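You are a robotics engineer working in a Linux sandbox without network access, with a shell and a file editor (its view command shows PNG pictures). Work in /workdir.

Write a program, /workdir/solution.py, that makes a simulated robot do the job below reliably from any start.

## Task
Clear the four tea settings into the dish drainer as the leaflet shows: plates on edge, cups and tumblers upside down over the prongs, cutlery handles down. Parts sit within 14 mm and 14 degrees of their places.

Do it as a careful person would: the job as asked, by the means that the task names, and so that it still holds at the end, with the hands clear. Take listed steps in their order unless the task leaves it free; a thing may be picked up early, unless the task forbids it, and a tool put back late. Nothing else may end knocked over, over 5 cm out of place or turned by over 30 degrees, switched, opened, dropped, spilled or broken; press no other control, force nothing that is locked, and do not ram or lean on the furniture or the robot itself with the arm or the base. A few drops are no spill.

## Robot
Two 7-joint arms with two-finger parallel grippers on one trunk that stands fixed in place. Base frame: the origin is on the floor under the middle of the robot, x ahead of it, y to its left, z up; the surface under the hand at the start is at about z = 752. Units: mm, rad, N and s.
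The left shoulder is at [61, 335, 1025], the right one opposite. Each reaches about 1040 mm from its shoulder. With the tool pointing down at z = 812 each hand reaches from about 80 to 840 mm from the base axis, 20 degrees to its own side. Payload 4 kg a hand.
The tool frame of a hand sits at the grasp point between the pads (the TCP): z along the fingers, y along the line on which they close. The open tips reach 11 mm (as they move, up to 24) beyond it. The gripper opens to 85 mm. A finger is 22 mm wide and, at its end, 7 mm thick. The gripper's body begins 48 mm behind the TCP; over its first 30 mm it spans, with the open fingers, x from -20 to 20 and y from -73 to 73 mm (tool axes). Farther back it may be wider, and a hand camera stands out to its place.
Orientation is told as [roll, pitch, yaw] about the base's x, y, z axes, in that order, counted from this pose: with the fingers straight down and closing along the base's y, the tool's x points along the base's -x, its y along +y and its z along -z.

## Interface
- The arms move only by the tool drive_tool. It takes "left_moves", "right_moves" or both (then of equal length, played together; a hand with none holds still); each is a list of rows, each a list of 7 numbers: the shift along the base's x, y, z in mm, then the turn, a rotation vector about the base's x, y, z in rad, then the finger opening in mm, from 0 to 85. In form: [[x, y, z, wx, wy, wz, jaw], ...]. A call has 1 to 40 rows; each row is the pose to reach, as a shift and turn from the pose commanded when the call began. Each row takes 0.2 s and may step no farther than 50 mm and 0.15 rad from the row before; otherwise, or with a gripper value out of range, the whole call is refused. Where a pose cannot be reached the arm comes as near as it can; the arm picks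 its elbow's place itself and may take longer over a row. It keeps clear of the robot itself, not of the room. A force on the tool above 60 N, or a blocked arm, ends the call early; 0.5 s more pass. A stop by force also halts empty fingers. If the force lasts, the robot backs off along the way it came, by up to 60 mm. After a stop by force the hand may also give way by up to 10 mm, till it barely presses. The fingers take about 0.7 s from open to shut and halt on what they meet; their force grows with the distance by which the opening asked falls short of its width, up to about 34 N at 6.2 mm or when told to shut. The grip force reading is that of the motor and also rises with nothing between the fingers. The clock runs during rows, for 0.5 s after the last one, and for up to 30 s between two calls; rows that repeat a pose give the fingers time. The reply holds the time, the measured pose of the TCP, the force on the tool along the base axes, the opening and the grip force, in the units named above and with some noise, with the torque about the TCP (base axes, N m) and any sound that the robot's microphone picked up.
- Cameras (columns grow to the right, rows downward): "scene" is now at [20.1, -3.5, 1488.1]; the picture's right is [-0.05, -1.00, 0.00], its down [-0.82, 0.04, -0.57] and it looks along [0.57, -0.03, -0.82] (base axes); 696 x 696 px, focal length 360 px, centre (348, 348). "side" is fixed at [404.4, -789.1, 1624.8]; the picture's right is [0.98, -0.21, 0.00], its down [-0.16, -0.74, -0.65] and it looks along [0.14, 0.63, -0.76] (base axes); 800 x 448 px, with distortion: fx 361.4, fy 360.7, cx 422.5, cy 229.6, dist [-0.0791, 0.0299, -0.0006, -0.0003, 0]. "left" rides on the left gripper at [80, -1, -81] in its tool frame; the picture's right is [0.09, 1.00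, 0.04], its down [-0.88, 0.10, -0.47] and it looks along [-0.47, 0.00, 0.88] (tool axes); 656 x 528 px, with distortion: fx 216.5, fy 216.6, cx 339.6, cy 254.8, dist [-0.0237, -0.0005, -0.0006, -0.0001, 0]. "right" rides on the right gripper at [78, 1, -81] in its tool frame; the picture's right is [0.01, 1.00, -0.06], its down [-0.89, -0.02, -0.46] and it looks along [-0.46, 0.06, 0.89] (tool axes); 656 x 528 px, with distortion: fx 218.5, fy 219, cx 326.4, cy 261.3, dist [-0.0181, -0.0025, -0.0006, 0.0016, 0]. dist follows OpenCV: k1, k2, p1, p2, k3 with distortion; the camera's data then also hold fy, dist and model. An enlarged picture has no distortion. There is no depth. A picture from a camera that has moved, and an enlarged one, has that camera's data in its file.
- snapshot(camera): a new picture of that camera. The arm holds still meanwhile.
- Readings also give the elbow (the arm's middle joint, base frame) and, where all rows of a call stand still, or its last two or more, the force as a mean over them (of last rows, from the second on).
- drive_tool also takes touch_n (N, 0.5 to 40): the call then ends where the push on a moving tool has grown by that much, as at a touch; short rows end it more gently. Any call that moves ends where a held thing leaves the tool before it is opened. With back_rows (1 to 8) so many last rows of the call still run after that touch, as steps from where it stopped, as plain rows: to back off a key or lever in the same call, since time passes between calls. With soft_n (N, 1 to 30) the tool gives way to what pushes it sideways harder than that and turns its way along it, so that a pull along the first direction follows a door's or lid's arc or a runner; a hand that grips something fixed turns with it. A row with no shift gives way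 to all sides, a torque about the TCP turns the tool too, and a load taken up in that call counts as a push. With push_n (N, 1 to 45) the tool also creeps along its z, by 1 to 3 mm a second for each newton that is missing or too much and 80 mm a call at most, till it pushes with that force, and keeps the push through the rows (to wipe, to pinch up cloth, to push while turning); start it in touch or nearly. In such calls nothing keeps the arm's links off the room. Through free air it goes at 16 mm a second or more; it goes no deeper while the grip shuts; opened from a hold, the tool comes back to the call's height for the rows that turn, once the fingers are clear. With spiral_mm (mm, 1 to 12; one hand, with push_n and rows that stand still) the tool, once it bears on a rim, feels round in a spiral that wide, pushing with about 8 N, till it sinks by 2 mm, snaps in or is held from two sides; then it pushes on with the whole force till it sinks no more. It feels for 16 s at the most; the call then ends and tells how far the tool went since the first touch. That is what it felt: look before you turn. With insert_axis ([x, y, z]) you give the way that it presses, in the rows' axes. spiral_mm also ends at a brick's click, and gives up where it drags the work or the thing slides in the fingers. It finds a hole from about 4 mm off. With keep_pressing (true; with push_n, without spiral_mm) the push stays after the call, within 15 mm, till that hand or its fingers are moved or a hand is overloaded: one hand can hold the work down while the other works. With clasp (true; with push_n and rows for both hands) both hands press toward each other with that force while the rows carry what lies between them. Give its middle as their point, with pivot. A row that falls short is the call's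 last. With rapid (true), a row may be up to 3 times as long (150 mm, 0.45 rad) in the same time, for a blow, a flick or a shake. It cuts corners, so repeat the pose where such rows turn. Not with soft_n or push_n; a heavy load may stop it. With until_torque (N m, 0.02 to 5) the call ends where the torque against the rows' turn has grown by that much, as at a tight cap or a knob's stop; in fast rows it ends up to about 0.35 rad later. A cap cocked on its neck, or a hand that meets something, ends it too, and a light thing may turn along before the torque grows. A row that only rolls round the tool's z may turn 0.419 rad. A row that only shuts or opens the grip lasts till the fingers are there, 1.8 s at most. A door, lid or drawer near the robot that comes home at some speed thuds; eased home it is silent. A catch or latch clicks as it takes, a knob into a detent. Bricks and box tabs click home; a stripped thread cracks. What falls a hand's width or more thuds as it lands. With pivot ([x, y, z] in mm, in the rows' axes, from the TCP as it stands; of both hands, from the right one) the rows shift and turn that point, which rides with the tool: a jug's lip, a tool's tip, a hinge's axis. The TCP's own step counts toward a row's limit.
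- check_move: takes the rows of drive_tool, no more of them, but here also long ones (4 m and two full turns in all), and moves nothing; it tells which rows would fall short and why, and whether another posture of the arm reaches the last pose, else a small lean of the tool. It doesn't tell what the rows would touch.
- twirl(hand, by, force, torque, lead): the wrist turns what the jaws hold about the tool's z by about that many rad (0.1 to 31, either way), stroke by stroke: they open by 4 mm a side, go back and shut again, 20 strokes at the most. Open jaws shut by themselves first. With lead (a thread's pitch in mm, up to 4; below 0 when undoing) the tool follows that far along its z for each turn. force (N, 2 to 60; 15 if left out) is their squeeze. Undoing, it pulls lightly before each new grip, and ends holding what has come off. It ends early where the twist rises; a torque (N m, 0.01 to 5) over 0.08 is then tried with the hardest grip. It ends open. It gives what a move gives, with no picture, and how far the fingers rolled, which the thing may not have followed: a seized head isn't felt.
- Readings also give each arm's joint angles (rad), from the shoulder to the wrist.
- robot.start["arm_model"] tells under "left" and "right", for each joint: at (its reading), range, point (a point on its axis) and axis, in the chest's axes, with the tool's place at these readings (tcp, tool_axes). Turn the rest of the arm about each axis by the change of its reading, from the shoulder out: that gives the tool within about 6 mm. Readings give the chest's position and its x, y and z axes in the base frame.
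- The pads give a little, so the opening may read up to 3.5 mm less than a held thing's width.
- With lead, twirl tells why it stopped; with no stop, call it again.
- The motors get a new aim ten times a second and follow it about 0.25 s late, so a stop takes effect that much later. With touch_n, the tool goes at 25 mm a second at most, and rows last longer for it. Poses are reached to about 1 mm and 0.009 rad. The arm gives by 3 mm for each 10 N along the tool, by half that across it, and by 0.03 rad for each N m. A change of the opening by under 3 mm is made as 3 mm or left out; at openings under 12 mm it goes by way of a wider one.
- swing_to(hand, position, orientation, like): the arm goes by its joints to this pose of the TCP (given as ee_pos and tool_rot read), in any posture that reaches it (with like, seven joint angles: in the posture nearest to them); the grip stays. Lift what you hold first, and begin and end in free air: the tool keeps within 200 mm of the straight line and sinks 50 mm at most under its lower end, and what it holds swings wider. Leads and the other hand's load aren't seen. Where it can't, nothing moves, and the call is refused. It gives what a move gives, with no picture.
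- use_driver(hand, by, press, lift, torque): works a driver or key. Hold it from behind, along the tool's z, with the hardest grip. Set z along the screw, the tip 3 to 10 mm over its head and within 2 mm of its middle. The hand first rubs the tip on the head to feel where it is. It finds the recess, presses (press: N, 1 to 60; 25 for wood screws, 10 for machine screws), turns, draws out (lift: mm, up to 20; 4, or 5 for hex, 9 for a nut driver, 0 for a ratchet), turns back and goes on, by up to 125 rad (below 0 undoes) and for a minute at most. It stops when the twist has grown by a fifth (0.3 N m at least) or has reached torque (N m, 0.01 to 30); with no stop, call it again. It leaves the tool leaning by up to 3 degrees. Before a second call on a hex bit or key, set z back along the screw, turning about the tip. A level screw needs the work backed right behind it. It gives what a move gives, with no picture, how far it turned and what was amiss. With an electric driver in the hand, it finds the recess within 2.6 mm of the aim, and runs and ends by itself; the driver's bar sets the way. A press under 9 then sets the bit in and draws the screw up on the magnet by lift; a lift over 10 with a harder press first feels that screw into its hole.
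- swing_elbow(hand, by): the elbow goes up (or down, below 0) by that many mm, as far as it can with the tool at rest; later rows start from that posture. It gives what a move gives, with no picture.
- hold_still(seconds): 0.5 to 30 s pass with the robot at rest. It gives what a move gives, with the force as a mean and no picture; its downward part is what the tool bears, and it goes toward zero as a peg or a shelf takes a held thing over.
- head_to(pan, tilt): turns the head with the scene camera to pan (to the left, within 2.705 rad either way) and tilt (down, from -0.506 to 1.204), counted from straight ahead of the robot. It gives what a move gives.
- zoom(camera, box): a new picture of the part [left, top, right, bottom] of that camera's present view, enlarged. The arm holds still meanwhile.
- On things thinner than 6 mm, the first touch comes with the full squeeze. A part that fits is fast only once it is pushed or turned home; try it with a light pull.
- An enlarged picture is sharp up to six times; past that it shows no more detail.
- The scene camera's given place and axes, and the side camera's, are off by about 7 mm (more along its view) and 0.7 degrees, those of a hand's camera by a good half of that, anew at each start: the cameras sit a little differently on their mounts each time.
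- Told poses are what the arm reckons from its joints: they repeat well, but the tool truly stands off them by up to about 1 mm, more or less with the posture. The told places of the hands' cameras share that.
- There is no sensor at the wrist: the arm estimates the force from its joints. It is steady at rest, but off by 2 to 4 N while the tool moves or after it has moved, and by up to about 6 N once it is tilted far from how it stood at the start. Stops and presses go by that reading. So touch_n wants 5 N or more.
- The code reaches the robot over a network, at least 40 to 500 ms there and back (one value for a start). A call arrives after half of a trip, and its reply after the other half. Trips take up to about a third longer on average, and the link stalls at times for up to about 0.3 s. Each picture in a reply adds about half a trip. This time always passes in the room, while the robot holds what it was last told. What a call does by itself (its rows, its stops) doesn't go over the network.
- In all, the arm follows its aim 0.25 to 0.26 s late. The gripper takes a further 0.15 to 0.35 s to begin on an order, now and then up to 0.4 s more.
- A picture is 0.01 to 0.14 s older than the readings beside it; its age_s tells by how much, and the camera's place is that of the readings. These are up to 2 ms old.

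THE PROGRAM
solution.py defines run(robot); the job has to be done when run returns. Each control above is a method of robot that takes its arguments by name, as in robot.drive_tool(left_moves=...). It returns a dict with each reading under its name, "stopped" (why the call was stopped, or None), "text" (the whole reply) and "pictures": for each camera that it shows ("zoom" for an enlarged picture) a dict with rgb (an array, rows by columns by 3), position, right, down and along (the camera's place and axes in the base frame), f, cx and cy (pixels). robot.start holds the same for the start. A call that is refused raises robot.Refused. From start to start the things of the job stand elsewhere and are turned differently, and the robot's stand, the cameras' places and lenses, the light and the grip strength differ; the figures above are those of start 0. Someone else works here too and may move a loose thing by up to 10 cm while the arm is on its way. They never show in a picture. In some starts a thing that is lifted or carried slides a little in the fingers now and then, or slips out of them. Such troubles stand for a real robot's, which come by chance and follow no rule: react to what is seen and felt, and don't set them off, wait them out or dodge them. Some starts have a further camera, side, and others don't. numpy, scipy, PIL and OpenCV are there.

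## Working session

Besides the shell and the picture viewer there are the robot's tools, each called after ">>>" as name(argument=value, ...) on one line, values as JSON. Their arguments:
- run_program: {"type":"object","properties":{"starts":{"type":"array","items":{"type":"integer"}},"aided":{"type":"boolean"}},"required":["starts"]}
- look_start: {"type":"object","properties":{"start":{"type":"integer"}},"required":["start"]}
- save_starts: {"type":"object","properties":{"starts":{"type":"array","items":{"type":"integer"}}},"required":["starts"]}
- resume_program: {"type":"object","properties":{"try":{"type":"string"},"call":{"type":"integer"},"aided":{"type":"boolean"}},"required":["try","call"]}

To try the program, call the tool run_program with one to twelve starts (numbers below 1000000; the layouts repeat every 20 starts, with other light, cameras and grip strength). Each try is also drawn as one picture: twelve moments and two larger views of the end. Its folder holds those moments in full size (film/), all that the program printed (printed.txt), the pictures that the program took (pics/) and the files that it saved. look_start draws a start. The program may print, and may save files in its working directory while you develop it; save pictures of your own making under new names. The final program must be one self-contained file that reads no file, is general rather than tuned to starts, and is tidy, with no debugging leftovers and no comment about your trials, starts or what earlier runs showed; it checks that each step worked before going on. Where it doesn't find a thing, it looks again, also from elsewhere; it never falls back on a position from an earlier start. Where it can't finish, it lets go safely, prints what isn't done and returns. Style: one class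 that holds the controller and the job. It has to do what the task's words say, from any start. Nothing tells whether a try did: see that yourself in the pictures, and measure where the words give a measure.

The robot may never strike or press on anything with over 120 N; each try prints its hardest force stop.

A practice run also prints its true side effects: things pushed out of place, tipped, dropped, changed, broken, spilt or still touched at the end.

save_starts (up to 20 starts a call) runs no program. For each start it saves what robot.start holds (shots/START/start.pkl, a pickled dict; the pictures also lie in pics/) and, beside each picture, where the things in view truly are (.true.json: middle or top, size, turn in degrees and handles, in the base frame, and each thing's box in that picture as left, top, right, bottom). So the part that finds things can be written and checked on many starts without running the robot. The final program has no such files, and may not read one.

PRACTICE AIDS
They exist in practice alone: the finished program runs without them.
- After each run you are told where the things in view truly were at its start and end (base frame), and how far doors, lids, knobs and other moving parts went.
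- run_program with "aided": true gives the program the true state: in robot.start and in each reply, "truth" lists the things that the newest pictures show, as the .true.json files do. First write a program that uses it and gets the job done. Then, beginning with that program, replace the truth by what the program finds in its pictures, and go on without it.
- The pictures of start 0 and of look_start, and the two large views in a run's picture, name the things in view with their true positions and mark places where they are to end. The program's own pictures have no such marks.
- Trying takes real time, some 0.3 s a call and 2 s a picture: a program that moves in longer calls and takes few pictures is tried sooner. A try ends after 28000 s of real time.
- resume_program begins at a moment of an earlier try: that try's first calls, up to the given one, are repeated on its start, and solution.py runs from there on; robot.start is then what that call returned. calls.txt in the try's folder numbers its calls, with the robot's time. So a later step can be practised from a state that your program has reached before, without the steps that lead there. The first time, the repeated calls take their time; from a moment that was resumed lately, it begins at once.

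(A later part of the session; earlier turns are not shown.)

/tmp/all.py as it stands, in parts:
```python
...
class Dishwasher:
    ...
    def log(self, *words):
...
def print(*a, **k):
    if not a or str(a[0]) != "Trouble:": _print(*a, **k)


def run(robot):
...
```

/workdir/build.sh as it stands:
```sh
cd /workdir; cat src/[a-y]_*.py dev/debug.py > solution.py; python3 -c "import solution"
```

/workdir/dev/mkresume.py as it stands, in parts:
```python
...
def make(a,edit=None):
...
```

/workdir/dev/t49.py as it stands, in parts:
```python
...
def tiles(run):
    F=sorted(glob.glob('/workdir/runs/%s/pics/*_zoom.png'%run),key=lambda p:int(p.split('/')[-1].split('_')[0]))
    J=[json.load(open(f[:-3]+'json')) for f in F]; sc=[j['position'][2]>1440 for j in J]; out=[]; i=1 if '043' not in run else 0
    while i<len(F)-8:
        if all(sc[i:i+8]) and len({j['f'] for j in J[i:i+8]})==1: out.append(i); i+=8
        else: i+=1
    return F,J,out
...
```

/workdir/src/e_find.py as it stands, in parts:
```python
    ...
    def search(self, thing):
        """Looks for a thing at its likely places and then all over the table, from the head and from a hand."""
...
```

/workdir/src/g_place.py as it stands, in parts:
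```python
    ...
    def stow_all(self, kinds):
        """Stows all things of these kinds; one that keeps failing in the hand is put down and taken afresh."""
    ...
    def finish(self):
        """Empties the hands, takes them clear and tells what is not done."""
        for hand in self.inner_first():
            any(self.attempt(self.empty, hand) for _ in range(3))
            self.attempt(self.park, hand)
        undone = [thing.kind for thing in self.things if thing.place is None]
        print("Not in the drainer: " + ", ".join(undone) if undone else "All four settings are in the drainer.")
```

View /workdir/dev/m.png

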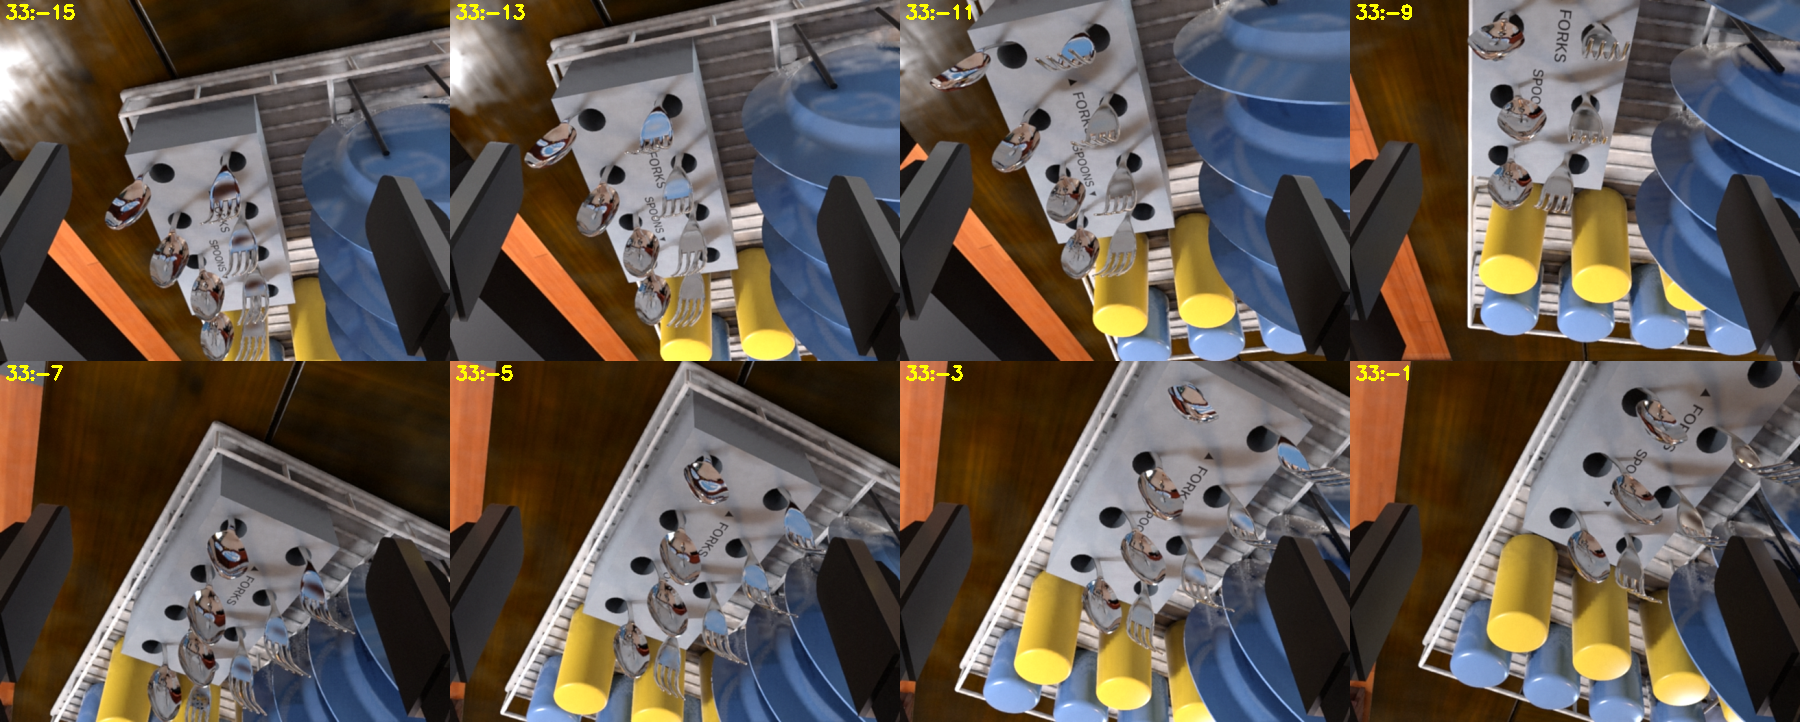

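```bash
cd /workdir && cat > dev/pc.py <<'P'
# python3 dev/pc.py COLS RUNsSTART:call ...  zoom pictures of a final-build run by call number -> dev/m.png
import sys,glob,cv2,numpy as np
cols=int(sys.argv[1]); ims=[]
for a in sys.argv[2:]:
    if ':' in a: run,a=a.split(':'); run=run.replace('s','_start')
    C=[l.split() for l in open('/workdir/runs/%s/calls.txt'%run)]; Z=[c for c in C if c[3]=='zoom']
    k=[c[0] for c in Z].index(a)
    f=sorted(glob.glob('/workdir/runs/%s/pics/*_zoom.png'%run),key=lambda p:int(p.split('/')[-1].split('_')[0]))[k]
    im=cv2.imread(f); w=min(660,1800//cols); im=cv2.resize(np.clip(im*1.25,0,255).astype(np.uint8),(w,w*530//660),interpolation=cv2.INTER_AREA)
    cv2.putText(im,run[9:]+':'+a+' '+Z[k][1],(5,18),0,.6,(0,255,255),2); ims.append(im)
while len(ims)%cols: ims.append(ims[0]*0)
cv2.imwrite('/workdir/dev/m.png',np.vstack([np.hstack(ims[i:i+cols]) for i in range(0,len(ims),cols)]))
P
python3 dev/pc.py 4 044s33:155 237 303 313 314 317 320 370 382 391 402 404
```

```text
(no output)
```

View /workdir/dev/m.png

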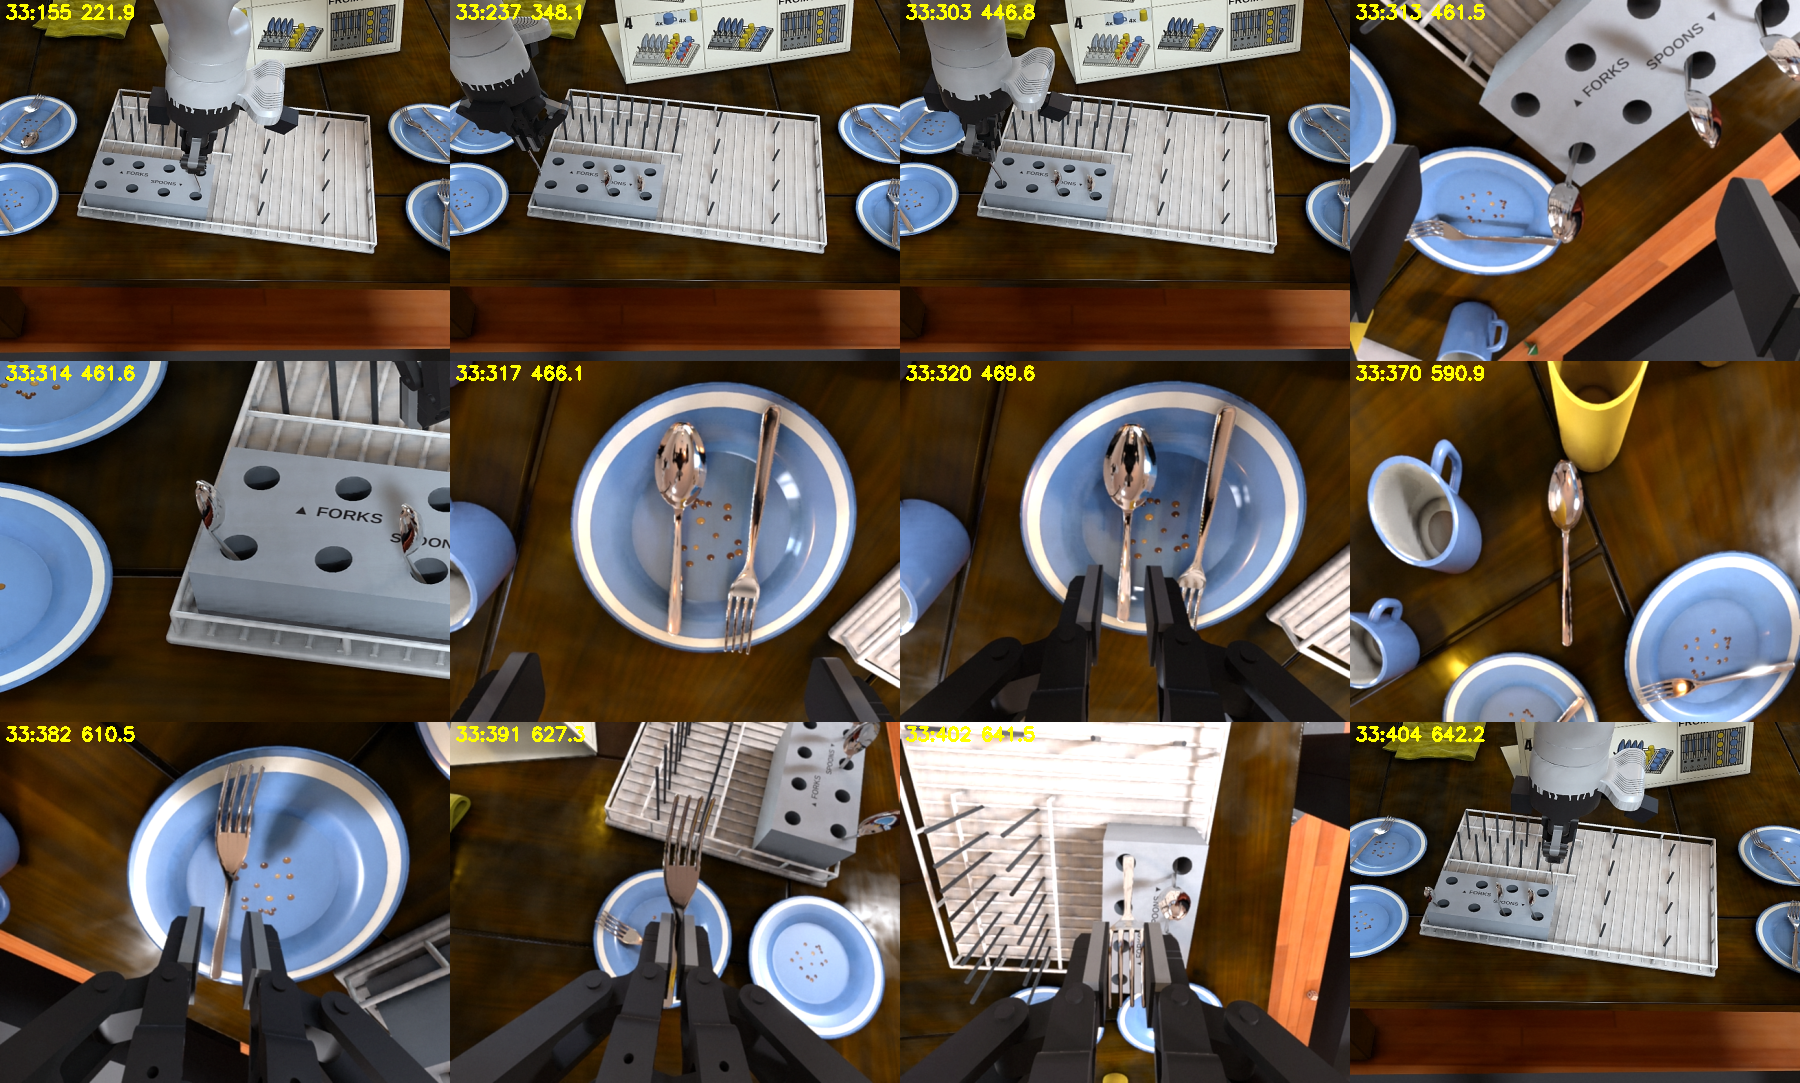

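```bash
cd /workdir && sh build.sh && cat dev/debug.py
```

```text
    def log(self, *words):
        if not hasattr(self, "logfile"):
            self.logfile = open("log.txt", "w"); np.set_printoptions(precision=1, suppress=True, linewidth=200)
        print("%4.0f" % self.state["clock"], *words, file=self.logfile, flush=True)
        if str(words[0]).startswith("====="):
            import pickle
            with open("states.pkl", "ab") as f:
                pickle.dump({k: x for k, x in vars(self).items() if k not in ("robot", "logfile", "state", "seen", "first_survey", "lens", "take_bearings", "inspect")} | {"clock": self.state["clock"]}, f)

    def true_pose(self, kind, near):
        best = None
        for t in getattr(self, "seen", []):
            if kind in t["name"]:
                d = length(np.array(t["centre"]) - near)
                if d < 60 and (best is None or d < best[0]): best = (d, t)

    def report(self, what, thing, score, *more):
        c = carry(thing.pose, self.scale * (middle_of(thing.kind) + [10.2 * (thing.kind == "cup"), 0, 1.1 * (thing.kind == "plate")]))
        t = self.true_pose(thing.kind, c)
        tilt = np.arccos(np.clip(thing.pose[2, 2], -1, 1)) / DEG
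        yaw = np.arctan2(thing.pose[1, 0], thing.pose[0, 0]) / DEG
        self.log("  v%d" % getattr(self, "nview", 0), what, thing.kind, "%.2f" % score, c.round(), "y%.0f t%.0f" % (yaw, tilt),
                 *(("| err", c - t["centre"], "y%.0f t%s" % (t["yaw"], t.get("tilt", 0)), {k: v for k, v in t.items() if k not in ("name", "centre", "size", "yaw", "tilt", "box", "foot_top_z", "handles")} or "", unit(np.array(t["centre"]) - t["handles"][0]) / DEG - thing.pose[:3, 0] / DEG if thing.kind in CUTLERY and "handles" in t else "") if t else ()), *more)

    def keep_view(self, camera, picture):
        import pickle
        self.nview = getattr(self, "nview", 0) + 1
        with open("views.pkl", "ab") as f:
            pickle.dump(dict(n=self.nview, camera=camera, picture={k: v for k, v in picture.items() if k != "rgb"}, truth=self.seen,
                             state={k: v for k, v in self.state.items() if k not in ("pictures", "truth", "text", "arm_model")},
                             things=self.things, held=self.held, rack=self.rack, scale=self.scale, table=self.table, grey=self.grey,
                             err=self.camera_error, furniture=self.furniture, mount=self.mount), f)

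    def trouble(self, trouble):
        if self.state["clock"] > getattr(self, "limit", 3300): raise ValueError("practice time is up")


_print = print
def print(*a, **k):
    if not a or str(a[0]) != "Trouble:": _print(*a, **k)


def run(robot):
    import traceback
    if robot.start["clock"] > 1:
        import pickle, glob
        d = Dishwasher.__new__(Dishwasher)
        vars(d).update(pickle.load(open(min(glob.glob("/workdir/dev/res/*.pkl"), key=lambda p: abs(float(p.split("/")[-1][:-4]) - robot.start["clock"])), "rb")))
        d.robot, d.state = robot, dict(robot.start)
        d.aim = {h: d.tool(h) for h in HANDS}; d.jaw = {h: 0.0 if d.held[h] else min(85.0, max(0.0, d.opening(h))) for h in HANDS}
        d.take_bearings = lambda: None; d.nview = 0
        if any(t.tries == 99 for t in d.things): d.inspect = lambda *a: None; d.limit = d.state["clock"] + 450
    else:
        d = Dishwasher(robot)
    try:
    except Exception:
        d.log(traceback.format_exc()); print(traceback.format_exc()[-600:])
```

>>> run_program(starts=[33,39,35], aided=true)

```text
start 33: the program ran to its end; ended at 1500 s after 1021 calls; force stops 0; side effects: none; picture: runs/045_start33/film.png
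truly, at the start (base frame, mm): dish drainer middle [486.0, -108.0, 789.0], turned -100.0 degrees; blue cake plate middle [415.0, 218.0, 751.0], turned -59.0 degrees; cake fork middle [405.0, 234.0, 763.0], turned 31.0 degrees; coffee spoon middle [425.0, 204.0, 760.0], turned -149.0 degrees; blue cup middle [636.0, 409.0, 768.0], turned -60.0 degrees; yellow tumbler middle [453.0, 429.0, 779.0], turned 100.0 degrees; blue cake plate middle [580.0, 203.0, 751.0], turned -116.0 degrees; cake fork middle [588.0, 221.0, 763.0], turned -26.0 degrees; coffee spoon middle [571.0, 182.0, 761.0], turned 154.0 degrees; blue cup middle [509.0, -593.0, 768.0], turned -148.0 degrees; yellow tumbler middle [518.0, 370.0, 779.0], turned 50.0 degrees; blue cake plate middle [375.0, -415.0, 751.0], turned -106.0 degrees; cake fork middle [380.0, -396.0, 763.0], turned -16.0 degrees; coffee spoon middle [370.0, -429.0, 760.0], turned -22.0 degrees; blue cup middle [601.0, -556.0, 768.0], turned -158.0 degrees; yellow tumbler middle [399.0, -587.0, 779.0], turned -118.0 degrees
truly, at the end (base frame, mm): dish drainer middle [486.0, -108.0, 789.0], turned -100.0 degrees; blue cake plate middle [567.0, 52.0, 830.0], turned -10.0 degrees; cake fork middle [434.0, -44.0, 817.0], turned 84.0 degrees; coffee spoon middle [389.0, -41.0, 810.0], turned 76.0 degrees; blue cup middle [490.0, -256.0, 778.0], turned -104.0 degrees; yellow tumbler middle [572.0, -171.0, 790.0], turned -121.0 degrees; blue cake plate middle [558.0, 6.0, 830.0], turned -21.0 degrees; cake fork middle [442.0, -2.0, 815.0], turned 77.0 degrees; coffee spoon middle [397.0, 1.0, 810.0], turned 79.0 degrees; blue cup middle [427.0, -243.0, 778.0], turned -100.0 degrees; yellow tumbler middle [510.0, -160.0, 790.0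], turned 179.0 degrees; blue cake plate middle [550.0, -40.0, 829.0], turned -11.0 degrees; cake fork middle [457.0, 83.0, 815.0], turned 84.0 degrees; coffee spoon middle [411.0, 86.0, 810.0], turned 78.0 degrees; blue cup middle [362.0, -232.0, 778.0], turned -100.0 degrees; yellow tumbler middle [381.0, -135.0, 790.0], turned -9.0 degrees
All four settings are in the drainer.

start 39: the program ran to its end; ended at 1620 s after 1027 calls; force stops 0; side effects: none; picture: runs/045_start39/film.png
truly, at the start (base frame, mm): dish drainer middle [547.0, -125.0, 794.0], turned -91.0 degrees; blue cake plate middle [475.0, 186.0, 755.0], turned -92.0 degrees; cake fork middle [476.0, 207.0, 767.0], turned -2.0 degrees; coffee spoon middle [476.0, 169.0, 764.0], turned 170.0 degrees; blue cup middle [507.0, 354.0, 773.0], turned 139.0 degrees; yellow tumbler middle [613.0, 315.0, 784.0], turned 124.0 degrees; blue cake plate middle [653.0, 197.0, 755.0], turned -97.0 degrees; cake fork middle [656.0, 218.0, 767.0], turned -7.0 degrees; coffee spoon middle [652.0, 173.0, 765.0], turned 173.0 degrees; blue cup middle [718.0, 336.0, 773.0], turned 131.0 degrees; yellow tumbler middle [575.0, -601.0, 784.0], turned 53.0 degrees; blue cake plate middle [449.0, -436.0, 755.0], turned -125.0 degrees; cake fork middle [461.0, -419.0, 767.0], turned -30.0 degrees; coffee spoon middle [437.0, -447.0, 764.0], turned -30.0 degrees; blue cup middle [420.0, 382.0, 773.0], turned -48.0 degrees; yellow tumbler middle [358.0, -612.0, 784.0], turned -89.0 degrees
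truly, at the end (base frame, mm): dish drainer middle [547.0, -125.0, 794.0], turned -91.0 degrees; blue cake plate middle [602.0, 56.0, 837.0], turned 2.0 degrees; cake fork middle [483.0, -67.0, 824.0], turned 104.0 degrees; coffee spoon middle [435.0, -72.0, 816.0], turned 99.0 degrees; blue cup middle [581.0, -276.0, 783.0], turned -90.0 degrees; yellow tumbler middle [649.0, -174.0, 795.0], turned 124.0 degrees; blue cake plate middle [602.0, 6.0, 837.0], turned -178.0 degrees; cake fork middle [483.0, -22.0, 824.0], turned 96.0 degrees; coffee spoon middle [428.0, -27.0, 815.0], turned 146.0 degrees; blue cup middle [511.0, -275.0, 783.0], turned -95.0 degrees; yellow tumbler middle [513.0, -173.0, 795.0], turned 177.0 degrees; blue cake plate middle [601.0, -43.0, 837.0], turned -1.0 degrees; cake fork middle [484.0, 69.0, 823.0], turned 88.0 degrees; coffee spoon middle [442.0, 64.0, 816.0], turned 33.0 degrees; blue cup middle [647.0, -277.0, 783.0], turned -90.0 degrees; yellow tumbler middle [581.0, -174.0, 795.0], turned -1.0 degrees
All four settings are in the drainer.

start 35: the program ran to its end; ended at 1375 s after 955 calls; force stops 0; side effects: none; picture: runs/045_start35/film.png
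truly, at the start (base frame, mm): dish drainer middle [476.0, 28.0, 790.0], turned -93.0 degrees; blue cake plate middle [419.0, 356.0, 753.0], turned -70.0 degrees; cake fork middle [413.0, 375.0, 764.0], turned 20.0 degrees; coffee spoon middle [426.0, 342.0, 762.0], turned -158.0 degrees; blue cup middle [495.0, 509.0, 770.0], turned -9.0 degrees; yellow tumbler middle [363.0, -449.0, 781.0], turned 87.0 degrees; blue cake plate middle [620.0, 344.0, 753.0], turned -93.0 degrees; cake fork middle [621.0, 363.0, 764.0], turned -3.0 degrees; coffee spoon middle [623.0, 333.0, 762.0], turned 179.0 degrees; blue cup middle [440.0, -493.0, 770.0], turned 2.0 degrees; yellow tumbler middle [679.0, 467.0, 781.0], turned 68.0 degrees; blue cake plate middle [395.0, -290.0, 753.0], turned 7.0 degrees; cake fork middle [376.0, -292.0, 765.0], turned 104.0 degrees; coffee spoon middle [409.0, -287.0, 762.0], turned -83.0 degrees; blue cup middle [651.0, -434.0, 770.0], turned -28.0 degrees; yellow tumbler middle [592.0, 489.0, 781.0], turned -130.0 degrees
truly, at the end (base frame, mm): dish drainer middle [476.0, 28.0, 790.0], turned -93.0 degrees; blue cake plate middle [535.0, 195.0, 831.0], turned -2.0 degrees; cake fork middle [416.0, 84.0, 818.0], turned 82.0 degrees; coffee spoon middle [378.0, 80.0, 810.0], turned 47.0 degrees; blue cup middle [563.0, -119.0, 780.0], turned -92.0 degrees; yellow tumbler middle [376.0, -14.0, 791.0], turned -141.0 degrees; blue cake plate middle [532.0, 149.0, 830.0], turned 4.0 degrees; cake fork middle [420.0, 126.0, 817.0], turned 86.0 degrees; coffee spoon middle [373.0, 123.0, 810.0], turned 92.0 degrees; blue cup middle [500.0, -117.0, 780.0], turned -91.0 degrees; yellow tumbler middle [440.0, -18.0, 791.0], turned -125.0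 degrees; blue cake plate middle [530.0, 103.0, 830.0], turned 176.0 degrees; cake fork middle [424.0, 211.0, 818.0], turned 85.0 degrees; coffee spoon middle [384.0, 208.0, 811.0], turned 42.0 degrees; blue cup middle [372.0, -111.0, 780.0], turned -93.0 degrees; yellow tumbler middle [505.0, -20.0, 791.0], turned 77.0 degrees
All four settings are in the drainer.
```

```bash
cd /workdir && for s in 33 39 35; do echo == $s; grep -E "TROUBLE|short:" runs/045_start$s/log.txt | cut -c1-250; done; cat dev/seats.py; python3 dev/seats.py '045_*'
```

```text
== 33
 135    short: right stopped in row 9 (right hand): the force on the tool changed by as much as was asked; the commanded pose now lies on the row's line, as far along as the tool got [ 0.1  0.1 -8.8 -0.  -0.   0. ] [ 0.8  0.6  0.1  1.7 -0.1  0.9 -2.4
 194    short: right stopped in row 12 (right hand): the force on the tool changed by as much as was asked; the commanded pose now lies on the row's line, as far along as the tool got [-0.2 -0.9 -7.7  0.   0.  -0. ] [ 0.9  0.6  0.2  1.7 -0.1  0.9 -2.
 257    short: left stopped in row 11 (left hand): the force on the tool changed by as much as was asked; the commanded pose now lies on the row's line, as far along as the tool got [-0.4  0.  -7.7 -0.  -0.   0. ] [ 0.3  0.5 -0.3  1.9  0.2  0.8  1. ]
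 322    short: left stopped in row 11 (left hand): the force on the tool changed by as much as was asked; the commanded pose now lies on the row's line, as far along as the tool got [ 0.5  0.4 -7.2 -0.   0.  -0. ] [ 0.5  0.5 -0.2  1.8  0.1  0.8 -2.1]
 378    short: right stopped in row 10 (right hand): the force on the tool changed by as much as was asked; the commanded pose now lies on the row's line, as far along as the tool got [ 0.7  0.4 -8.   0.   0.   0. ] [ 0.5  0.6 -0.3  1.6  0.3  1.  -2.
 432    short: right stopped in row 14 (right hand): the force on the tool changed by as much as was asked; the commanded pose now lies on the row's line, as far along as the tool got [-0.1 -0.2 -6.3 -0.   0.   0. ] [ 0.7  0.7 -0.2  1.4  0.2  1.2 -2.
 493    short: left stopped in row 9 (left hand): the force on the tool changed by as much as was asked; the commanded pose now lies on the row's line, as far along as the tool got [-0.4 -0.3 -9.1  0.   0.   0. ] [ 0.4  0.5 -0.1  1.7 -0.1  0.8  1.4] 
 554    short: left stopped in row 14 (left hand): the force on the tool changed by as much as was asked; the commanded pose now lies on the row's line, as far along as the tool got [ 0.1  0.6 -3.4 -0.  -0.  -0. ] [ 0.5  0.6 -0.1  1.7 -0.1  0.9  1.2]
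 622    short: left stopped in row 8 (left hand): the force on the tool changed by as much as was asked; the commanded pose now lies on the row's line, as far along as the tool got [-0.1  0.1 -9.9  0.   0.  -0. ] [ 0.9  0.7  0.3  1.3  0.2  1.1 -0.6] 
 643    short: left stopped in row 3 (left hand): the held thing left the tool; the commanded pose is now the measured one [ 0.  -0.3  0.8 -0.  -0.   0. ] [-0.1  0.9 -0.1  1.  -0.3  1.6  0.6] ['clock: 642.9', "left joints allow a turn about the tool'
 646 TROUBLE a plate slipped out of the left hand
 695    short: left None [-0.8  2.7 -5.4 -0.   0.  -0. ] [ 0.2  1.1 -0.5  1.   0.7  1.4 -1.1] ['clock: 695.1', "left joints allow a turn about the tool's z of: [4.363, -2.618]"]
 700    short: left stopped in row 3 (left hand): the held thing left the tool; the commanded pose is now the measured one [ 0.5 -2.9  5.   0.  -0.   0. ] [ 0.1  0.9 -0.6  0.9  0.6  1.7 -1. ] ['clock: 699.6', "left joints allow a turn about the tool'
 702 TROUBLE a plate slipped out of the left hand
 778    short: left stopped in row 14 (left hand): the force on the tool changed by as much as was asked; the commanded pose now lies on the row's line, as far along as the tool got [-0.5  0.2 -4.6  0.   0.  -0. ] [ 0.5  0.8 -0.6  1.4  0.9  1.2  1.9]
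 819    short: right stopped in row 7 (right hand): the force on the tool changed by as much as was asked; the commanded pose now lies on the row's line, as far along as the tool got [ -0.8  -1.1 -13.3   0.    0.   -0. ] [-0.1  0.7 -0.9  1.7  0.7  0.
 853    short: right stopped in row 8 (right hand): the force on the tool changed by as much as was asked; the commanded pose now lies on the row's line, as far along as the tool got [-0.6 -0.4 -9.7 -0.  -0.   0. ] [-0.   0.7 -0.5  1.3  0.   1.1 -0.5
 940    short: right stopped in row 12 (right hand): the force on the tool changed by as much as was asked; the commanded pose now lies on the row's line, as far along as the tool got [-0.  -0.3 -8.4 -0.   0.   0. ] [-0.3  0.7 -0.4  1.9  0.3  0.3  0.
1002    short: right stopped in row 11 (right hand): the force on the tool changed by as much as was asked; the commanded pose now lies on the row's line, as far along as the tool got [ 0.4  0.9 -7.6 -0.  -0.  -0. ] [ 0.2  0.6 -0.   1.9  0.1  0.6 -1.
1067    short: left stopped in row 11 (left hand): the force on the tool changed by as much as was asked; the commanded pose now lies on the row's line, as far along as the tool got [-0.4  1.  -8.8 -0.   0.   0. ] [ 1.1  0.9  0.2  1.4 -0.2  0.5  0.1]
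1139    short: left stopped in row 12 (left hand): the force on the tool changed by as much as was asked; the commanded pose now lies on the row's line, as far along as the tool got [ 0.9 -0.8 -7.5  0.  -0.   0. ] [ 1.3  1.   0.5  1.  -0.5  1.2  0.2]
1210    short: right stopped in row 10 (right hand): the force on the tool changed by as much as was asked; the commanded pose now lies on the row's line, as far along as the tool got [ 0.8 -0.3 -8.2  0.   0.   0. ] [-0.1  0.9 -0.7  1.5  0.6  1.   0.
1278    short: right stopped in row 11 (right hand): the force on the tool changed by as much as was asked; the commanded pose now lies on the row's line, as far along as the tool got [-0.2  0.4 -7.7  0.   0.   0. ] [ 0.   0.7 -0.5  1.7  0.4  0.8 -1.
1343    short: left stopped in row 10 (left hand): the force on the tool changed by as much as was asked; the commanded pose now lies on the row's line, as far along as the tool got [ 0.2  0.3 -7.8  0.   0.   0. ] [ 0.9  0.9 -0.   1.1  0.   1.1 -0. ]
1418    short: left stopped in row 11 (left hand): the force on the tool changed by as much as was asked; the commanded pose now lies on the row's line, as far along as the tool got [-0.4 -0.3 -8.   0.  -0.   0. ] [ 1.1  0.8  0.2  1.3 -0.2  1.   0.1]
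== 39
 149    short: right stopped in row 12 (right hand): the force on the tool changed by as much as was asked; the commanded pose now lies on the row's line, as far along as the tool got [-0.1  0.4 -7.  -0.  -0.   0. ] [ 0.7  0.6  0.1  1.7 -0.   0.9 -2.
 209    short: right stopped in row 12 (right hand): the force on the tool changed by as much as was asked; the commanded pose now lies on the row's line, as far along as the tool got [-0.2 -1.5 -8.3  0.   0.  -0. ] [ 0.8  0.6  0.1  1.6 -0.1  0.9 -2.
 274    short: left stopped in row 12 (left hand): the force on the tool changed by as much as was asked; the commanded pose now lies on the row's line, as far along as the tool got [ 0.2 -0.3 -7.3 -0.   0.   0. ] [ 0.9  0.5  0.4  1.8 -0.4  0.8  1.3]
 350    short: left stopped in row 10 (left hand): the force on the tool changed by as much as was asked; the commanded pose now lies on the row's line, as far along as the tool got [-0.  -0.1 -8.5 -0.   0.   0. ] [ 0.2  0.7 -0.7  1.7  0.5  0.9  0.5]
 409    short: right stopped in row 11 (right hand): the force on the tool changed by as much as was asked; the commanded pose now lies on the row's line, as far along as the tool got [ 0.1  1.1 -7.3 -0.   0.   0. ] [ 0.3  0.7 -0.6  1.5  0.5  1.1  0.
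 476    short: right stopped in row 12 (right hand): the force on the tool changed by as much as was asked; the commanded pose now lies on the row's line, as far along as the tool got [-0.   0.3 -7.5  0.   0.  -0. ] [ 0.4  0.8 -0.6  1.4  0.5  1.2  0.
 546    short: left stopped in row 10 (left hand): the force on the tool changed by as much as was asked; the commanded pose now lies on the row's line, as far along as the tool got [ 0.5  0.8 -8.2 -0.   0.   0. ] [-0.1  0.8 -0.9  1.6  0.6  1.   0.5]
 616    short: left stopped in row 13 (left hand): the force on the tool changed by as much as was asked; the commanded pose now lies on the row's line, as far along as the tool got [-0.   0.3 -6.9 -0.  -0.   0. ] [ 0.   0.9 -1.1  1.5  0.8  1.2  0.4]
 676    short: left stopped in row 10 (left hand): the held thing left the tool; the commanded pose is now the measured one [-16.7 -10.5  31.3  -0.    0.   -0. ] [-0.4  1.  -1.1  1.4  0.6  1.3  0.3] ['clock: 675.6', "left joints allow a turn about th
 678 TROUBLE a plate slipped out of the left hand
 765    short: left stopped in row 14 (left hand): the force on the tool changed by as much as was asked; the commanded pose now lies on the row's line, as far along as the tool got [ 0.   0.6 -5.3  0.   0.   0. ] [ 0.4  0.8 -0.6  1.3  0.9  1.3  1.9]
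 811    short: left stopped in row 13 (left hand): the force on the tool changed by as much as was asked; the commanded pose now lies on the row's line, as far along as the tool got [-0.3  0.3 -5.8 -0.   0.   0. ] [ 0.7  0.8 -0.1  1.2  0.6  1.2  2. ]
 854    short: right stopped in row 13 (right hand): the force on the tool changed by as much as was asked; the commanded pose now lies on the row's line, as far along as the tool got [ 0.7 -0.6 -5.5  0.   0.  -0. ] [-0.   0.9 -0.8  1.2  0.4  1.1 -0.
 893    short: right stopped in row 14 (right hand): the force on the tool changed by as much as was asked; the commanded pose now lies on the row's line, as far along as the tool got [-0.2  0.3 -4.  -0.   0.   0. ] [-0.1  0.8 -0.7  1.3  0.3  1.1 -0.
 984    short: right stopped in row 10 (right hand): the force on the tool changed by as much as was asked; the commanded pose now lies on the row's line, as far along as the tool got [ 1.1  0.1 -8.8 -0.  -0.  -0. ] [ 0.1  0.9  0.1  1.2 -0.   1.  -2.
1052    short: right stopped in row 10 (right hand): the force on the tool changed by as much as was asked; the commanded pose now lies on the row's line, as far along as the tool got [-0.4  0.5 -8.7 -0.  -0.  -0. ] [-0.   0.8 -0.3  1.5  0.3  0.9 -1.
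1116    short: right stopped in row 11 (right hand): the force on the tool changed by as much as was asked; the commanded pose now lies on the row's line, as far along as the tool got [-0.1 -0.7 -7.8 -0.   0.  -0. ] [-0.   0.7 -0.3  1.8  0.3  0.7 -1.
1185    short: left stopped in row 11 (left hand): the force on the tool changed by as much as was asked; the commanded pose now lies on the row's line, as far along as the tool got [ 0.2  0.9 -8.  -0.  -0.   0. ] [ 1.2  1.   0.3  1.1 -0.2  0.8 -0.2]
1261    short: right stopped in row 11 (right hand): the force on the tool changed by as much as was asked; the commanded pose now lies on the row's line, as far along as the tool got [ 0.2 -0.3 -8.4  0.   0.   0. ] [-0.1  1.1 -1.   1.1  0.9  1.3 -1.
1330    short: left stopped in row 13 (left hand): the force on the tool changed by as much as was asked; the commanded pose now lies on the row's line, as far along as the tool got [-0.1  0.5 -8.5  0.   0.  -0. ] [ 0.8  1.   0.1  0.9 -0.2  1.   0.4]
1400    short: left stopped in row 11 (left hand): the force on the tool changed by as much as was asked; the commanded pose now lies on the row's line, as far along as the tool got [-0.2 -0.1 -8.4 -0.   0.   0. ] [ 0.9  0.9  0.1  1.2 -0.2  0.8  0.3]
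1435    short: right stopped in row 18 (right hand): the held thing left the tool; the commanded pose is now the measured one [ 0.9 -0.5  1.2 -0.   0.  -0. ] [-1.3  1.6 -1.3  1.2  0.   1.6 -0.8] ['clock: 1434.8', "right joints allow a turn about the 
1438 TROUBLE a tumbler slipped out of the right hand
1527    short: left stopped in row 12 (left hand): the force on the tool changed by as much as was asked; the commanded pose now lies on the row's line, as far along as the tool got [-0.5 -0.8 -8.6 -0.  -0.  -0. ] [ 1.2  1.   0.7  1.  -0.6  1.3  0.1]
== 35
 139    short: right stopped in row 9 (right hand): the force on the tool changed by as much as was asked; the commanded pose now lies on the row's line, as far along as the tool got [-0.2  0.3 -9.2 -0.  -0.  -0. ] [ 1.3  0.8  0.6  1.4 -0.4  1.1 -2.2
 194    short: right stopped in row 13 (right hand): the force on the tool changed by as much as was asked; the commanded pose now lies on the row's line, as far along as the tool got [-0.3 -0.7 -7.6  0.   0.  -0. ] [ 1.3  0.8  0.6  1.3 -0.4  1.2 -2.
 257    short: left stopped in row 8 (left hand): the force on the tool changed by as much as was asked; the commanded pose now lies on the row's line, as far along as the tool got [ 0.1  0.3 -9.3 -0.  -0.   0. ] [-0.5  0.6 -1.1  2.1  0.7  0.8  0.6] 
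 316    short: left stopped in row 9 (left hand): the force on the tool changed by as much as was asked; the commanded pose now lies on the row's line, as far along as the tool got [ 0.3 -0.5 -7.6  0.  -0.   0. ] [-0.   0.4 -0.6  2.1  0.3  0.7 -2.2] 
 370    short: right stopped in row 8 (right hand): the force on the tool changed by as much as was asked; the commanded pose now lies on the row's line, as far along as the tool got [  0.8   0.6 -10.3  -0.   -0.    0. ] [ 1.2  0.8  0.5  1.2 -0.3  1.
 430    short: right stopped in row 10 (right hand): the force on the tool changed by as much as was asked; the commanded pose now lies on the row's line, as far along as the tool got [-0.   0.1 -9.1  0.   0.  -0. ] [ 1.2  0.9  0.5  1.1 -0.3  1.4 -2.
 489    short: left stopped in row 11 (left hand): the force on the tool changed by as much as was asked; the commanded pose now lies on the row's line, as far along as the tool got [ 0.   0.1 -7.3  0.  -0.   0. ] [-0.1  0.4 -0.5  2.   0.1  0.7  1.2]
 549    short: left stopped in row 10 (left hand): the force on the tool changed by as much as was asked; the commanded pose now lies on the row's line, as far along as the tool got [-0.2  0.8 -7.2 -0.   0.   0. ] [ 0.   0.4 -0.4  2.   0.   0.7  1.2]
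 615    short: left stopped in row 12 (left hand): the force on the tool changed by as much as was asked; the commanded pose now lies on the row's line, as far along as the tool got [-0.7 -1.1 -6.3  0.   0.   0. ] [ 0.6  0.6  0.3  1.4  0.1  1.2 -0.4]
 657    short: left stopped in row 11 (left hand): the force on the tool changed by as much as was asked; the commanded pose now lies on the row's line, as far along as the tool got [-0.6  0.4 -8.3 -0.   0.  -0. ] [ 0.4  0.6 -0.3  1.6  0.6  1.1  2.2]
 702    short: right stopped in row 13 (right hand): the force on the tool changed by as much as was asked; the commanded pose now lies on the row's line, as far along as the tool got [-0.5  0.2 -5.9 -0.   0.   0. ] [ 0.2  0.9 -0.9  1.2  0.6  1.1  2.
 740    short: right stopped in row 12 (right hand): the force on the tool changed by as much as was asked; the commanded pose now lies on the row's line, as far along as the tool got [-0.9  0.1 -7.9 -0.   0.  -0. ] [ 0.1  0.7 -0.9  1.6  0.7  0.8  2.
 831    short: right stopped in row 10 (right hand): the force on the tool changed by as much as was asked; the commanded pose now lies on the row's line, as far along as the tool got [ 1.5 -0.2 -7.5 -0.   0.  -0. ] [ 0.8  0.8  0.4  1.6  0.   0.7 -1.
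 893    short: left stopped in row 11 (left hand): the force on the tool changed by as much as was asked; the commanded pose now lies on the row's line, as far along as the tool got [ 0.1 -0.2 -8.2  0.   0.   0. ] [ 0.6  1.  -0.6  1.1  0.7  1.2  1.1]
 959    short: left stopped in row 10 (left hand): the force on the tool changed by as much as was asked; the commanded pose now lies on the row's line, as far along as the tool got [ 0.8  0.  -8.2 -0.   0.  -0. ] [ 0.9  0.9 -0.2  1.3  0.4  1.   1.2]
1029    short: left stopped in row 9 (left hand): the force on the tool changed by as much as was asked; the commanded pose now lies on the row's line, as far along as the tool got [ 0.7  0.  -9.3  0.   0.   0. ] [ 0.6  0.9 -0.6  1.4  0.6  1.   2.6] 
1104    short: right stopped in row 11 (right hand): the force on the tool changed by as much as was asked; the commanded pose now lies on the row's line, as far along as the tool got [-0.3 -0.5 -8.   0.  -0.  -0. ] [ 0.3  0.9 -0.5  1.2  0.5  1.1  0.
1169    short: right stopped in row 10 (right hand): the force on the tool changed by as much as was asked; the commanded pose now lies on the row's line, as far along as the tool got [-0.2  0.1 -7.8  0.  -0.   0. ] [ 0.3  0.9 -0.6  1.4  0.5  1.  -0.
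1236    short: right stopped in row 11 (right hand): the force on the tool changed by as much as was asked; the commanded pose now lies on the row's line, as far along as the tool got [ 1.1  1.1 -7.6  0.   0.  -0. ] [ 0.2  0.8 -0.8  1.6  0.7  1.  -0.
1300    short: left stopped in row 10 (left hand): the force on the tool changed by as much as was asked; the commanded pose now lies on the row's line, as far along as the tool got [ 0.1 -0.  -8.4  0.   0.  -0. ] [ 0.7  0.7 -0.2  1.7  0.2  0.8 -1.6]
# seat statistics of a batch, and the true tilts at the end (aided runs)
from off import *
import off,re
np.set_printoptions(precision=1)
A={k:[] for k in KINDS}; T={k:[] for k in KINDS}
for f in sorted(glob.glob('/workdir/runs/'+sys.argv[1]+'/log.txt')):
    run=f.split('/')[-2]
    for l in open(f):
        if ' SEAT ' in l:
            x=np.array(re.findall(r'-?\d+\.\d*',l),float); k=l.split()[2]
            A[k].append((length(x[:3]),length(x[3:]*(1,1,ROLL_TRUST.get(k,1))),*x))
    r=records(run)[0][-1]; off._C.clear()
    for t in r['truth']:
        if KIND(t): T[KIND(t)].append(t.get('tilt',0))
for k in KINDS:
    a=np.array(A[k]); print(k,len(a),'mm',np.percentile(a[:,0],(50,90,98,100)),'deg',np.percentile(a[:,1],(50,90,98,100)),'mean',a[:,2:].mean(0),'sd',a[:,2:].std(0))
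    print('    true tilts',dict(zip(*[x.tolist() for x in np.unique(T[k],return_counts=True)])))
spoon 36 mm [ 1.7  8.1  9.6 10.2] deg [ 5.9 10.  10.8 11.4] mean [-0.9  1.2 -0.4 -0.2 -5.1  2.5] sd [0.8 4.  0.5 3.6 1.5 4.2]
    true tilts {94: 1, 95: 4, 96: 1, 97: 2, 98: 1}
fork 36 mm [6.7 7.6 8.5 8.7] deg [ 7.6 10.1 10.9 11.1] mean [-6.2 -0.6 -1.6 -0.6 -7.2  2.7] sd [1.  1.  1.1 1.2 1.5 3.9]
    true tilts {96: 2, 97: 4, 99: 1, 100: 1, 101: 1}
plate 24 mm [2.1 2.9 3.1 3.2] deg [2.3 3.1 3.9 4. ] mean [-1.6  0.4  0.3  0.  -2.1 -0. ] sd [0.5 1.  0.7 0.  1.  0. ]
    true tilts {87: 7, 89: 2}
cup 24 mm [1.  1.4 1.6 1.7] deg [2.5 3.5 4.  4. ] mean [ 0.2 -0.3 -0.3  0.7  1.1 -0.1] sd [0.6 0.7 0.4 1.4 0.5 1.5]
    true tilts {180: 9}
tumbler 24 mm [0.9 1.2 1.3 1.3] deg [0.4 0.7 1.2 1.4] mean [ 0.   0.2  0.2 -0.2  0.1  0. ] sd [0.7 0.5 0.3 0.4 0.3 0. ]
    true tilts {180: 9}
```

```bash
cd /workdir && cat dev/r10.py; awk '$1>=628 && $1<=760' runs/045_start33/log.txt | grep -v "refit \(cup\|tumbler\)" | cut -c1-210
```

```text
from mkresume import *
def lost(d,run):
    t=min((t for t in d.things if t.kind=='spoon' and t.place is None),key=lambda t:t.pose[0,3]); d.forget(t); d.limit=3300; t.last=np.array([560,-480,880.])
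make('041s10:207:all',lost)
 628   v133 FIT plate 0.85 [568.  52. 829.] y1 t86 | err [ 0.8 -0.4 -0.8] y-10 t87   d [ 2.3  1.7 -0.8 -4.   0.5 -0. ] 0 0.77 0.91
 628 SEAT plate 0 [-2.1  2.  -0.8] [ 0. -4. -0.]
 628 ===== plate 0
 632   v134 refit plate 0.94 [581. 204. 751.] y-0 t0 | err [1.3 0.5 0.4] y-116 t0   d [1.  0.6 0.  0.  0.  0. ]
 632 pick left rim cost 0.2 z [-0.3 -0.4 -0.9] jaw 22 [-0.2  1.  -0.1  1.  -0.3  1.5  0.7]
 636   v135 refit plate 0.88 [582. 205. 751.] y-0 t0 | err [1.9 1.6 0.4] y-116 t0   d [0.5 1.1 0.  0.  0.  0. ]
 639 gripped 11.1 want 4.0 [-0.6, 2.2, 4.6]
 643    short: left stopped in row 3 (left hand): the held thing left the tool; the commanded pose is now the measured one [ 0.  -0.3  0.8 -0.  -0.   0. ] [-0.1  0.9 -0.1  1.  -0.3  1.6  0.6] ['clock: 642.9', "
 646 TROUBLE a plate slipped out of the left hand
 646 ===== plate 1
 662 SEARCH plate 143 [90.1 75.3 56.  68.4 59.2 62.1 49.5 39.9 53.6 62.2 48.6 47.4]
 682   examined 146 [592.8 219.4 750.4] [86.  44.3]
 682   v146 found plate 0.86 [593. 221. 750.] y-87 t1 | err [ 0.2  0.6 -1.1] y-114 t0  
 682 ===== plate 1
 688   v147 refit plate 0.93 [594. 220. 750.] y-87 t1 | err [ 1.3 -0.1 -1.1] y-114 t0   d [ 1.  -0.7  0.  -0.  -0.   0. ]
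 688 pick left rim cost 0.8 z [-0.1  0.3 -1. ] jaw 34 [ 0.2  1.1 -0.5  0.9  0.6  1.5 -1. ]
 692   v148 refit plate 0.78 [595. 220. 750.] y-87 t1 | err [ 1.5 -0.2 -1.1] y-114 t0   d [ 0.3 -0.1  0.  -0.   0.   0. ]
 695    short: left None [-0.8  2.7 -5.4 -0.   0.  -0. ] [ 0.2  1.1 -0.5  1.   0.7  1.4 -1.1] ['clock: 695.1', "left joints allow a turn about the tool's z of: [4.363, -2.618]"]
 695 gripped 9.2 want 4.0 [-1.2, -4.0, 9.0]
 700    short: left stopped in row 3 (left hand): the held thing left the tool; the commanded pose is now the measured one [ 0.5 -2.9  5.   0.  -0.   0. ] [ 0.1  0.9 -0.6  0.9  0.6  1.7 -1. ] ['clock: 699.6', "
 702 TROUBLE a plate slipped out of the left hand
 702 ===== plate 2
 707 SEARCH plate 156 [89.9 76.5 56.3 70.4 62.5 65.6 55.5 39.8 49.9 65.2 45.8 47.7]
 728   examined 159 [613.8 178.1 750.4] [88.6 42.6]
 728   v159 found plate 0.89 [615. 179. 750.] y-99 t1 | err [ 0.4  0.1 -0.8] y-116 t0  
 728 ===== plate 2
 735   v160 refit plate 1.01 [615. 179. 750.] y-99 t1 | err [ 0.   0.2 -0.8] y-116 t0   d [-0.4  0.   0.  -0.  -0.   0. ]
 739   v161 refit plate 1.02 [615. 179. 750.] y-99 t1 | err [-0.2  0.2 -0.8] y-116 t0   d [-0.2  0.   0.  -0.  -0.   0. ]
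 739 pick left rim cost 0.5 z [-0.2 -0.7 -0.7] jaw 22 [-0.3  1.2 -0.1  0.8 -0.6  1.6 -2.5]
 742   v162 refit plate 0.95 [615. 180. 750.] y-99 t1 | err [-0.4  0.6 -0.8] y-116 t0   d [-0.2  0.5  0.  -0.  -0.   0. ]
 745 gripped 8.4 want 4.0 [-1.5, 1.6, 4.2]
 749 place left 1 cost 3.8 z [ 0.4  0.2 -0.9] [ 0.5  0.6 -0.7  1.1  0.8  1.6  2.1]
```

```bash
cd /workdir && cat > dev/t53.py <<'P'
import glob,re,numpy as np,collections
S=collections.defaultdict(list)
for f in sorted(glob.glob('/workdir/runs/0[2-9]*/log.txt')+glob.glob('/workdir/runs/019*/log.txt')):
    L=open(f).read().split('\n'); 
    for i,l in enumerate(L):
        m=re.search(r'pick (\w+) rim cost (\S+) z \[(.*?)\] jaw (\d+)',l)
        if not m: continue
        z=np.array(m[3].split(),float); g=None; out='?'
        for k in L[i+1:i+30]:
            if ' gripped ' in k: g=(int(k.split()[0]),float(k.split()[2]))
            if 'TROUBLE' in k: out=k; break
            if 'seated at' in k or 'put down' in k: out='ok'; break
        if not g: continue
        key=(z[2],m[4]); S[key].append((g[1],out=='ok'))
        if out!='ok' and out!='?': print(f.split('/')[-2],m[1],key,g[1],'dt',int(out.split()[0])-g[0],out[12:60])
for k in sorted(S):
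    a=np.array(S[k]); print(k,len(a),'bad',int((a[:,1]==0).sum()),'width pct',np.percentile(a[:,0],(5,50,95)).round(1))
P
python3 dev/t53.py
```

```text
019_start42 left (np.float64(-0.9), '22') 0.0 dt 4  the grip missed a plate
020_start48 right (np.float64(-0.9), '22') 11.2 dt 7  a plate slipped out of the right hand
031_start122 left (np.float64(-0.9), '22') 12.8 dt 8  a plate slipped out of the left hand
033_start144 right (np.float64(-0.9), '22') 13.0 dt 12  a plate slipped out of the right hand
039_start163 left (np.float64(-0.7), '22') 7.6 dt 7  a plate slipped out of the left hand
039_start168 right (np.float64(-0.7), '22') 7.5 dt 7  a plate slipped out of the right hand
045_start33 left (np.float64(-0.9), '22') 11.1 dt 7  a plate slipped out of the left hand
045_start33 left (np.float64(-1.0), '34') 9.2 dt 7  a plate slipped out of the left hand
045_start39 left (np.float64(-1.0), '34') 18.8 dt 5  a plate slipped out of the left hand
(np.float64(-1.0), '34') 55 bad 2 width pct [13.6 18.  19.5]
(np.float64(-0.9), '22') 249 bad 5 width pct [11.1 12.  13.3]
(np.float64(-0.9), '34') 3 bad 0 width pct [18.  18.8 19.2]
(np.float64(-0.7), '22') 39 bad 2 width pct [7.1 8.  8.5]
```

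```bash
cd /workdir && cat dev/mkresume.py; grep "=====" runs/045_start33/log.txt | head -6; ls dev/res
```

```text
# python3 mkresume.py 032s43:247[:all] ... -> dev/res/<clock>.pkl ; prints try and call. The time is that of a '=====' log line (runs>=032), else the state of the next view is used.
from off import *
import re,os
def make(a,edit=None):
    run,t,*more=a.split(':'); run=run.replace('s','_start'); t=float(t)
    C=[(int(re.match(r'\d+',l)[0]),float(l.split()[1]),l.split()[-1]) for l in open(f'/workdir/runs/{run}/calls.txt')]
    k=max(i for i,c in enumerate(C) if c[1]<t+.55); nz=sum(c[2]=='zoom' for c in C[:k+1])
    d,_=load(run,min(nz+1,len(records(run)[0]))); first(d,run)
    if os.path.exists(f'/workdir/runs/{run}/states.pkl'):
        with open(f'/workdir/runs/{run}/states.pkl','rb') as f:
            while True:
                try: S=pickle.load(f)
                except EOFError: break
                if abs(S['clock']-t)<.6: vars(d).update(S)
    for th in d.things:
        th.tries=min(th.tries,1); vars(th).setdefault('flat',False)
        if not more and th.place is None and th.pose is not None and not d.is_in_drainer(th) and th.last is None and not d.holder(th): th.tries=99
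    if edit: edit(d,run)
    S={k:x for k,x in vars(d).items() if k not in('robot','log','state','aim','jaw','seen')}
    pickle.dump(S,open('res/%.0f.pkl'%C[k][1],'wb')); print(run,C[k],[(th.kind,th.pose is None) for th in d.things if th.place is None and th.tries<99][:4])
if __name__=='__main__':
    for a in sys.argv[1:]: make(a)
  91 ===== spoon 0
 142 ===== spoon 0
 200 ===== spoon 0
 264 ===== spoon 0
 329 ===== fork 0
 385 ===== fork 0
208.pkl
```

```bash
cd /workdir/dev && rm res/*.pkl && cat > r33.py <<'P'
from mkresume import *
def ed(d,run): d.limit=640; d.pre="d.inspect=lambda *a:None\nfor t in d.things:\n    if t.kind!='spoon': t.tries=99\nd.clear_table=lambda:(d.stow_all(('spoon',)),d.finish())"
make('045s33:264:all',ed)
P
python3 -W ignore r33.py
```

```text
045_start33 (185, 264.4, 'zoom') [('spoon', False), ('fork', False), ('fork', False), ('fork', False)]
```

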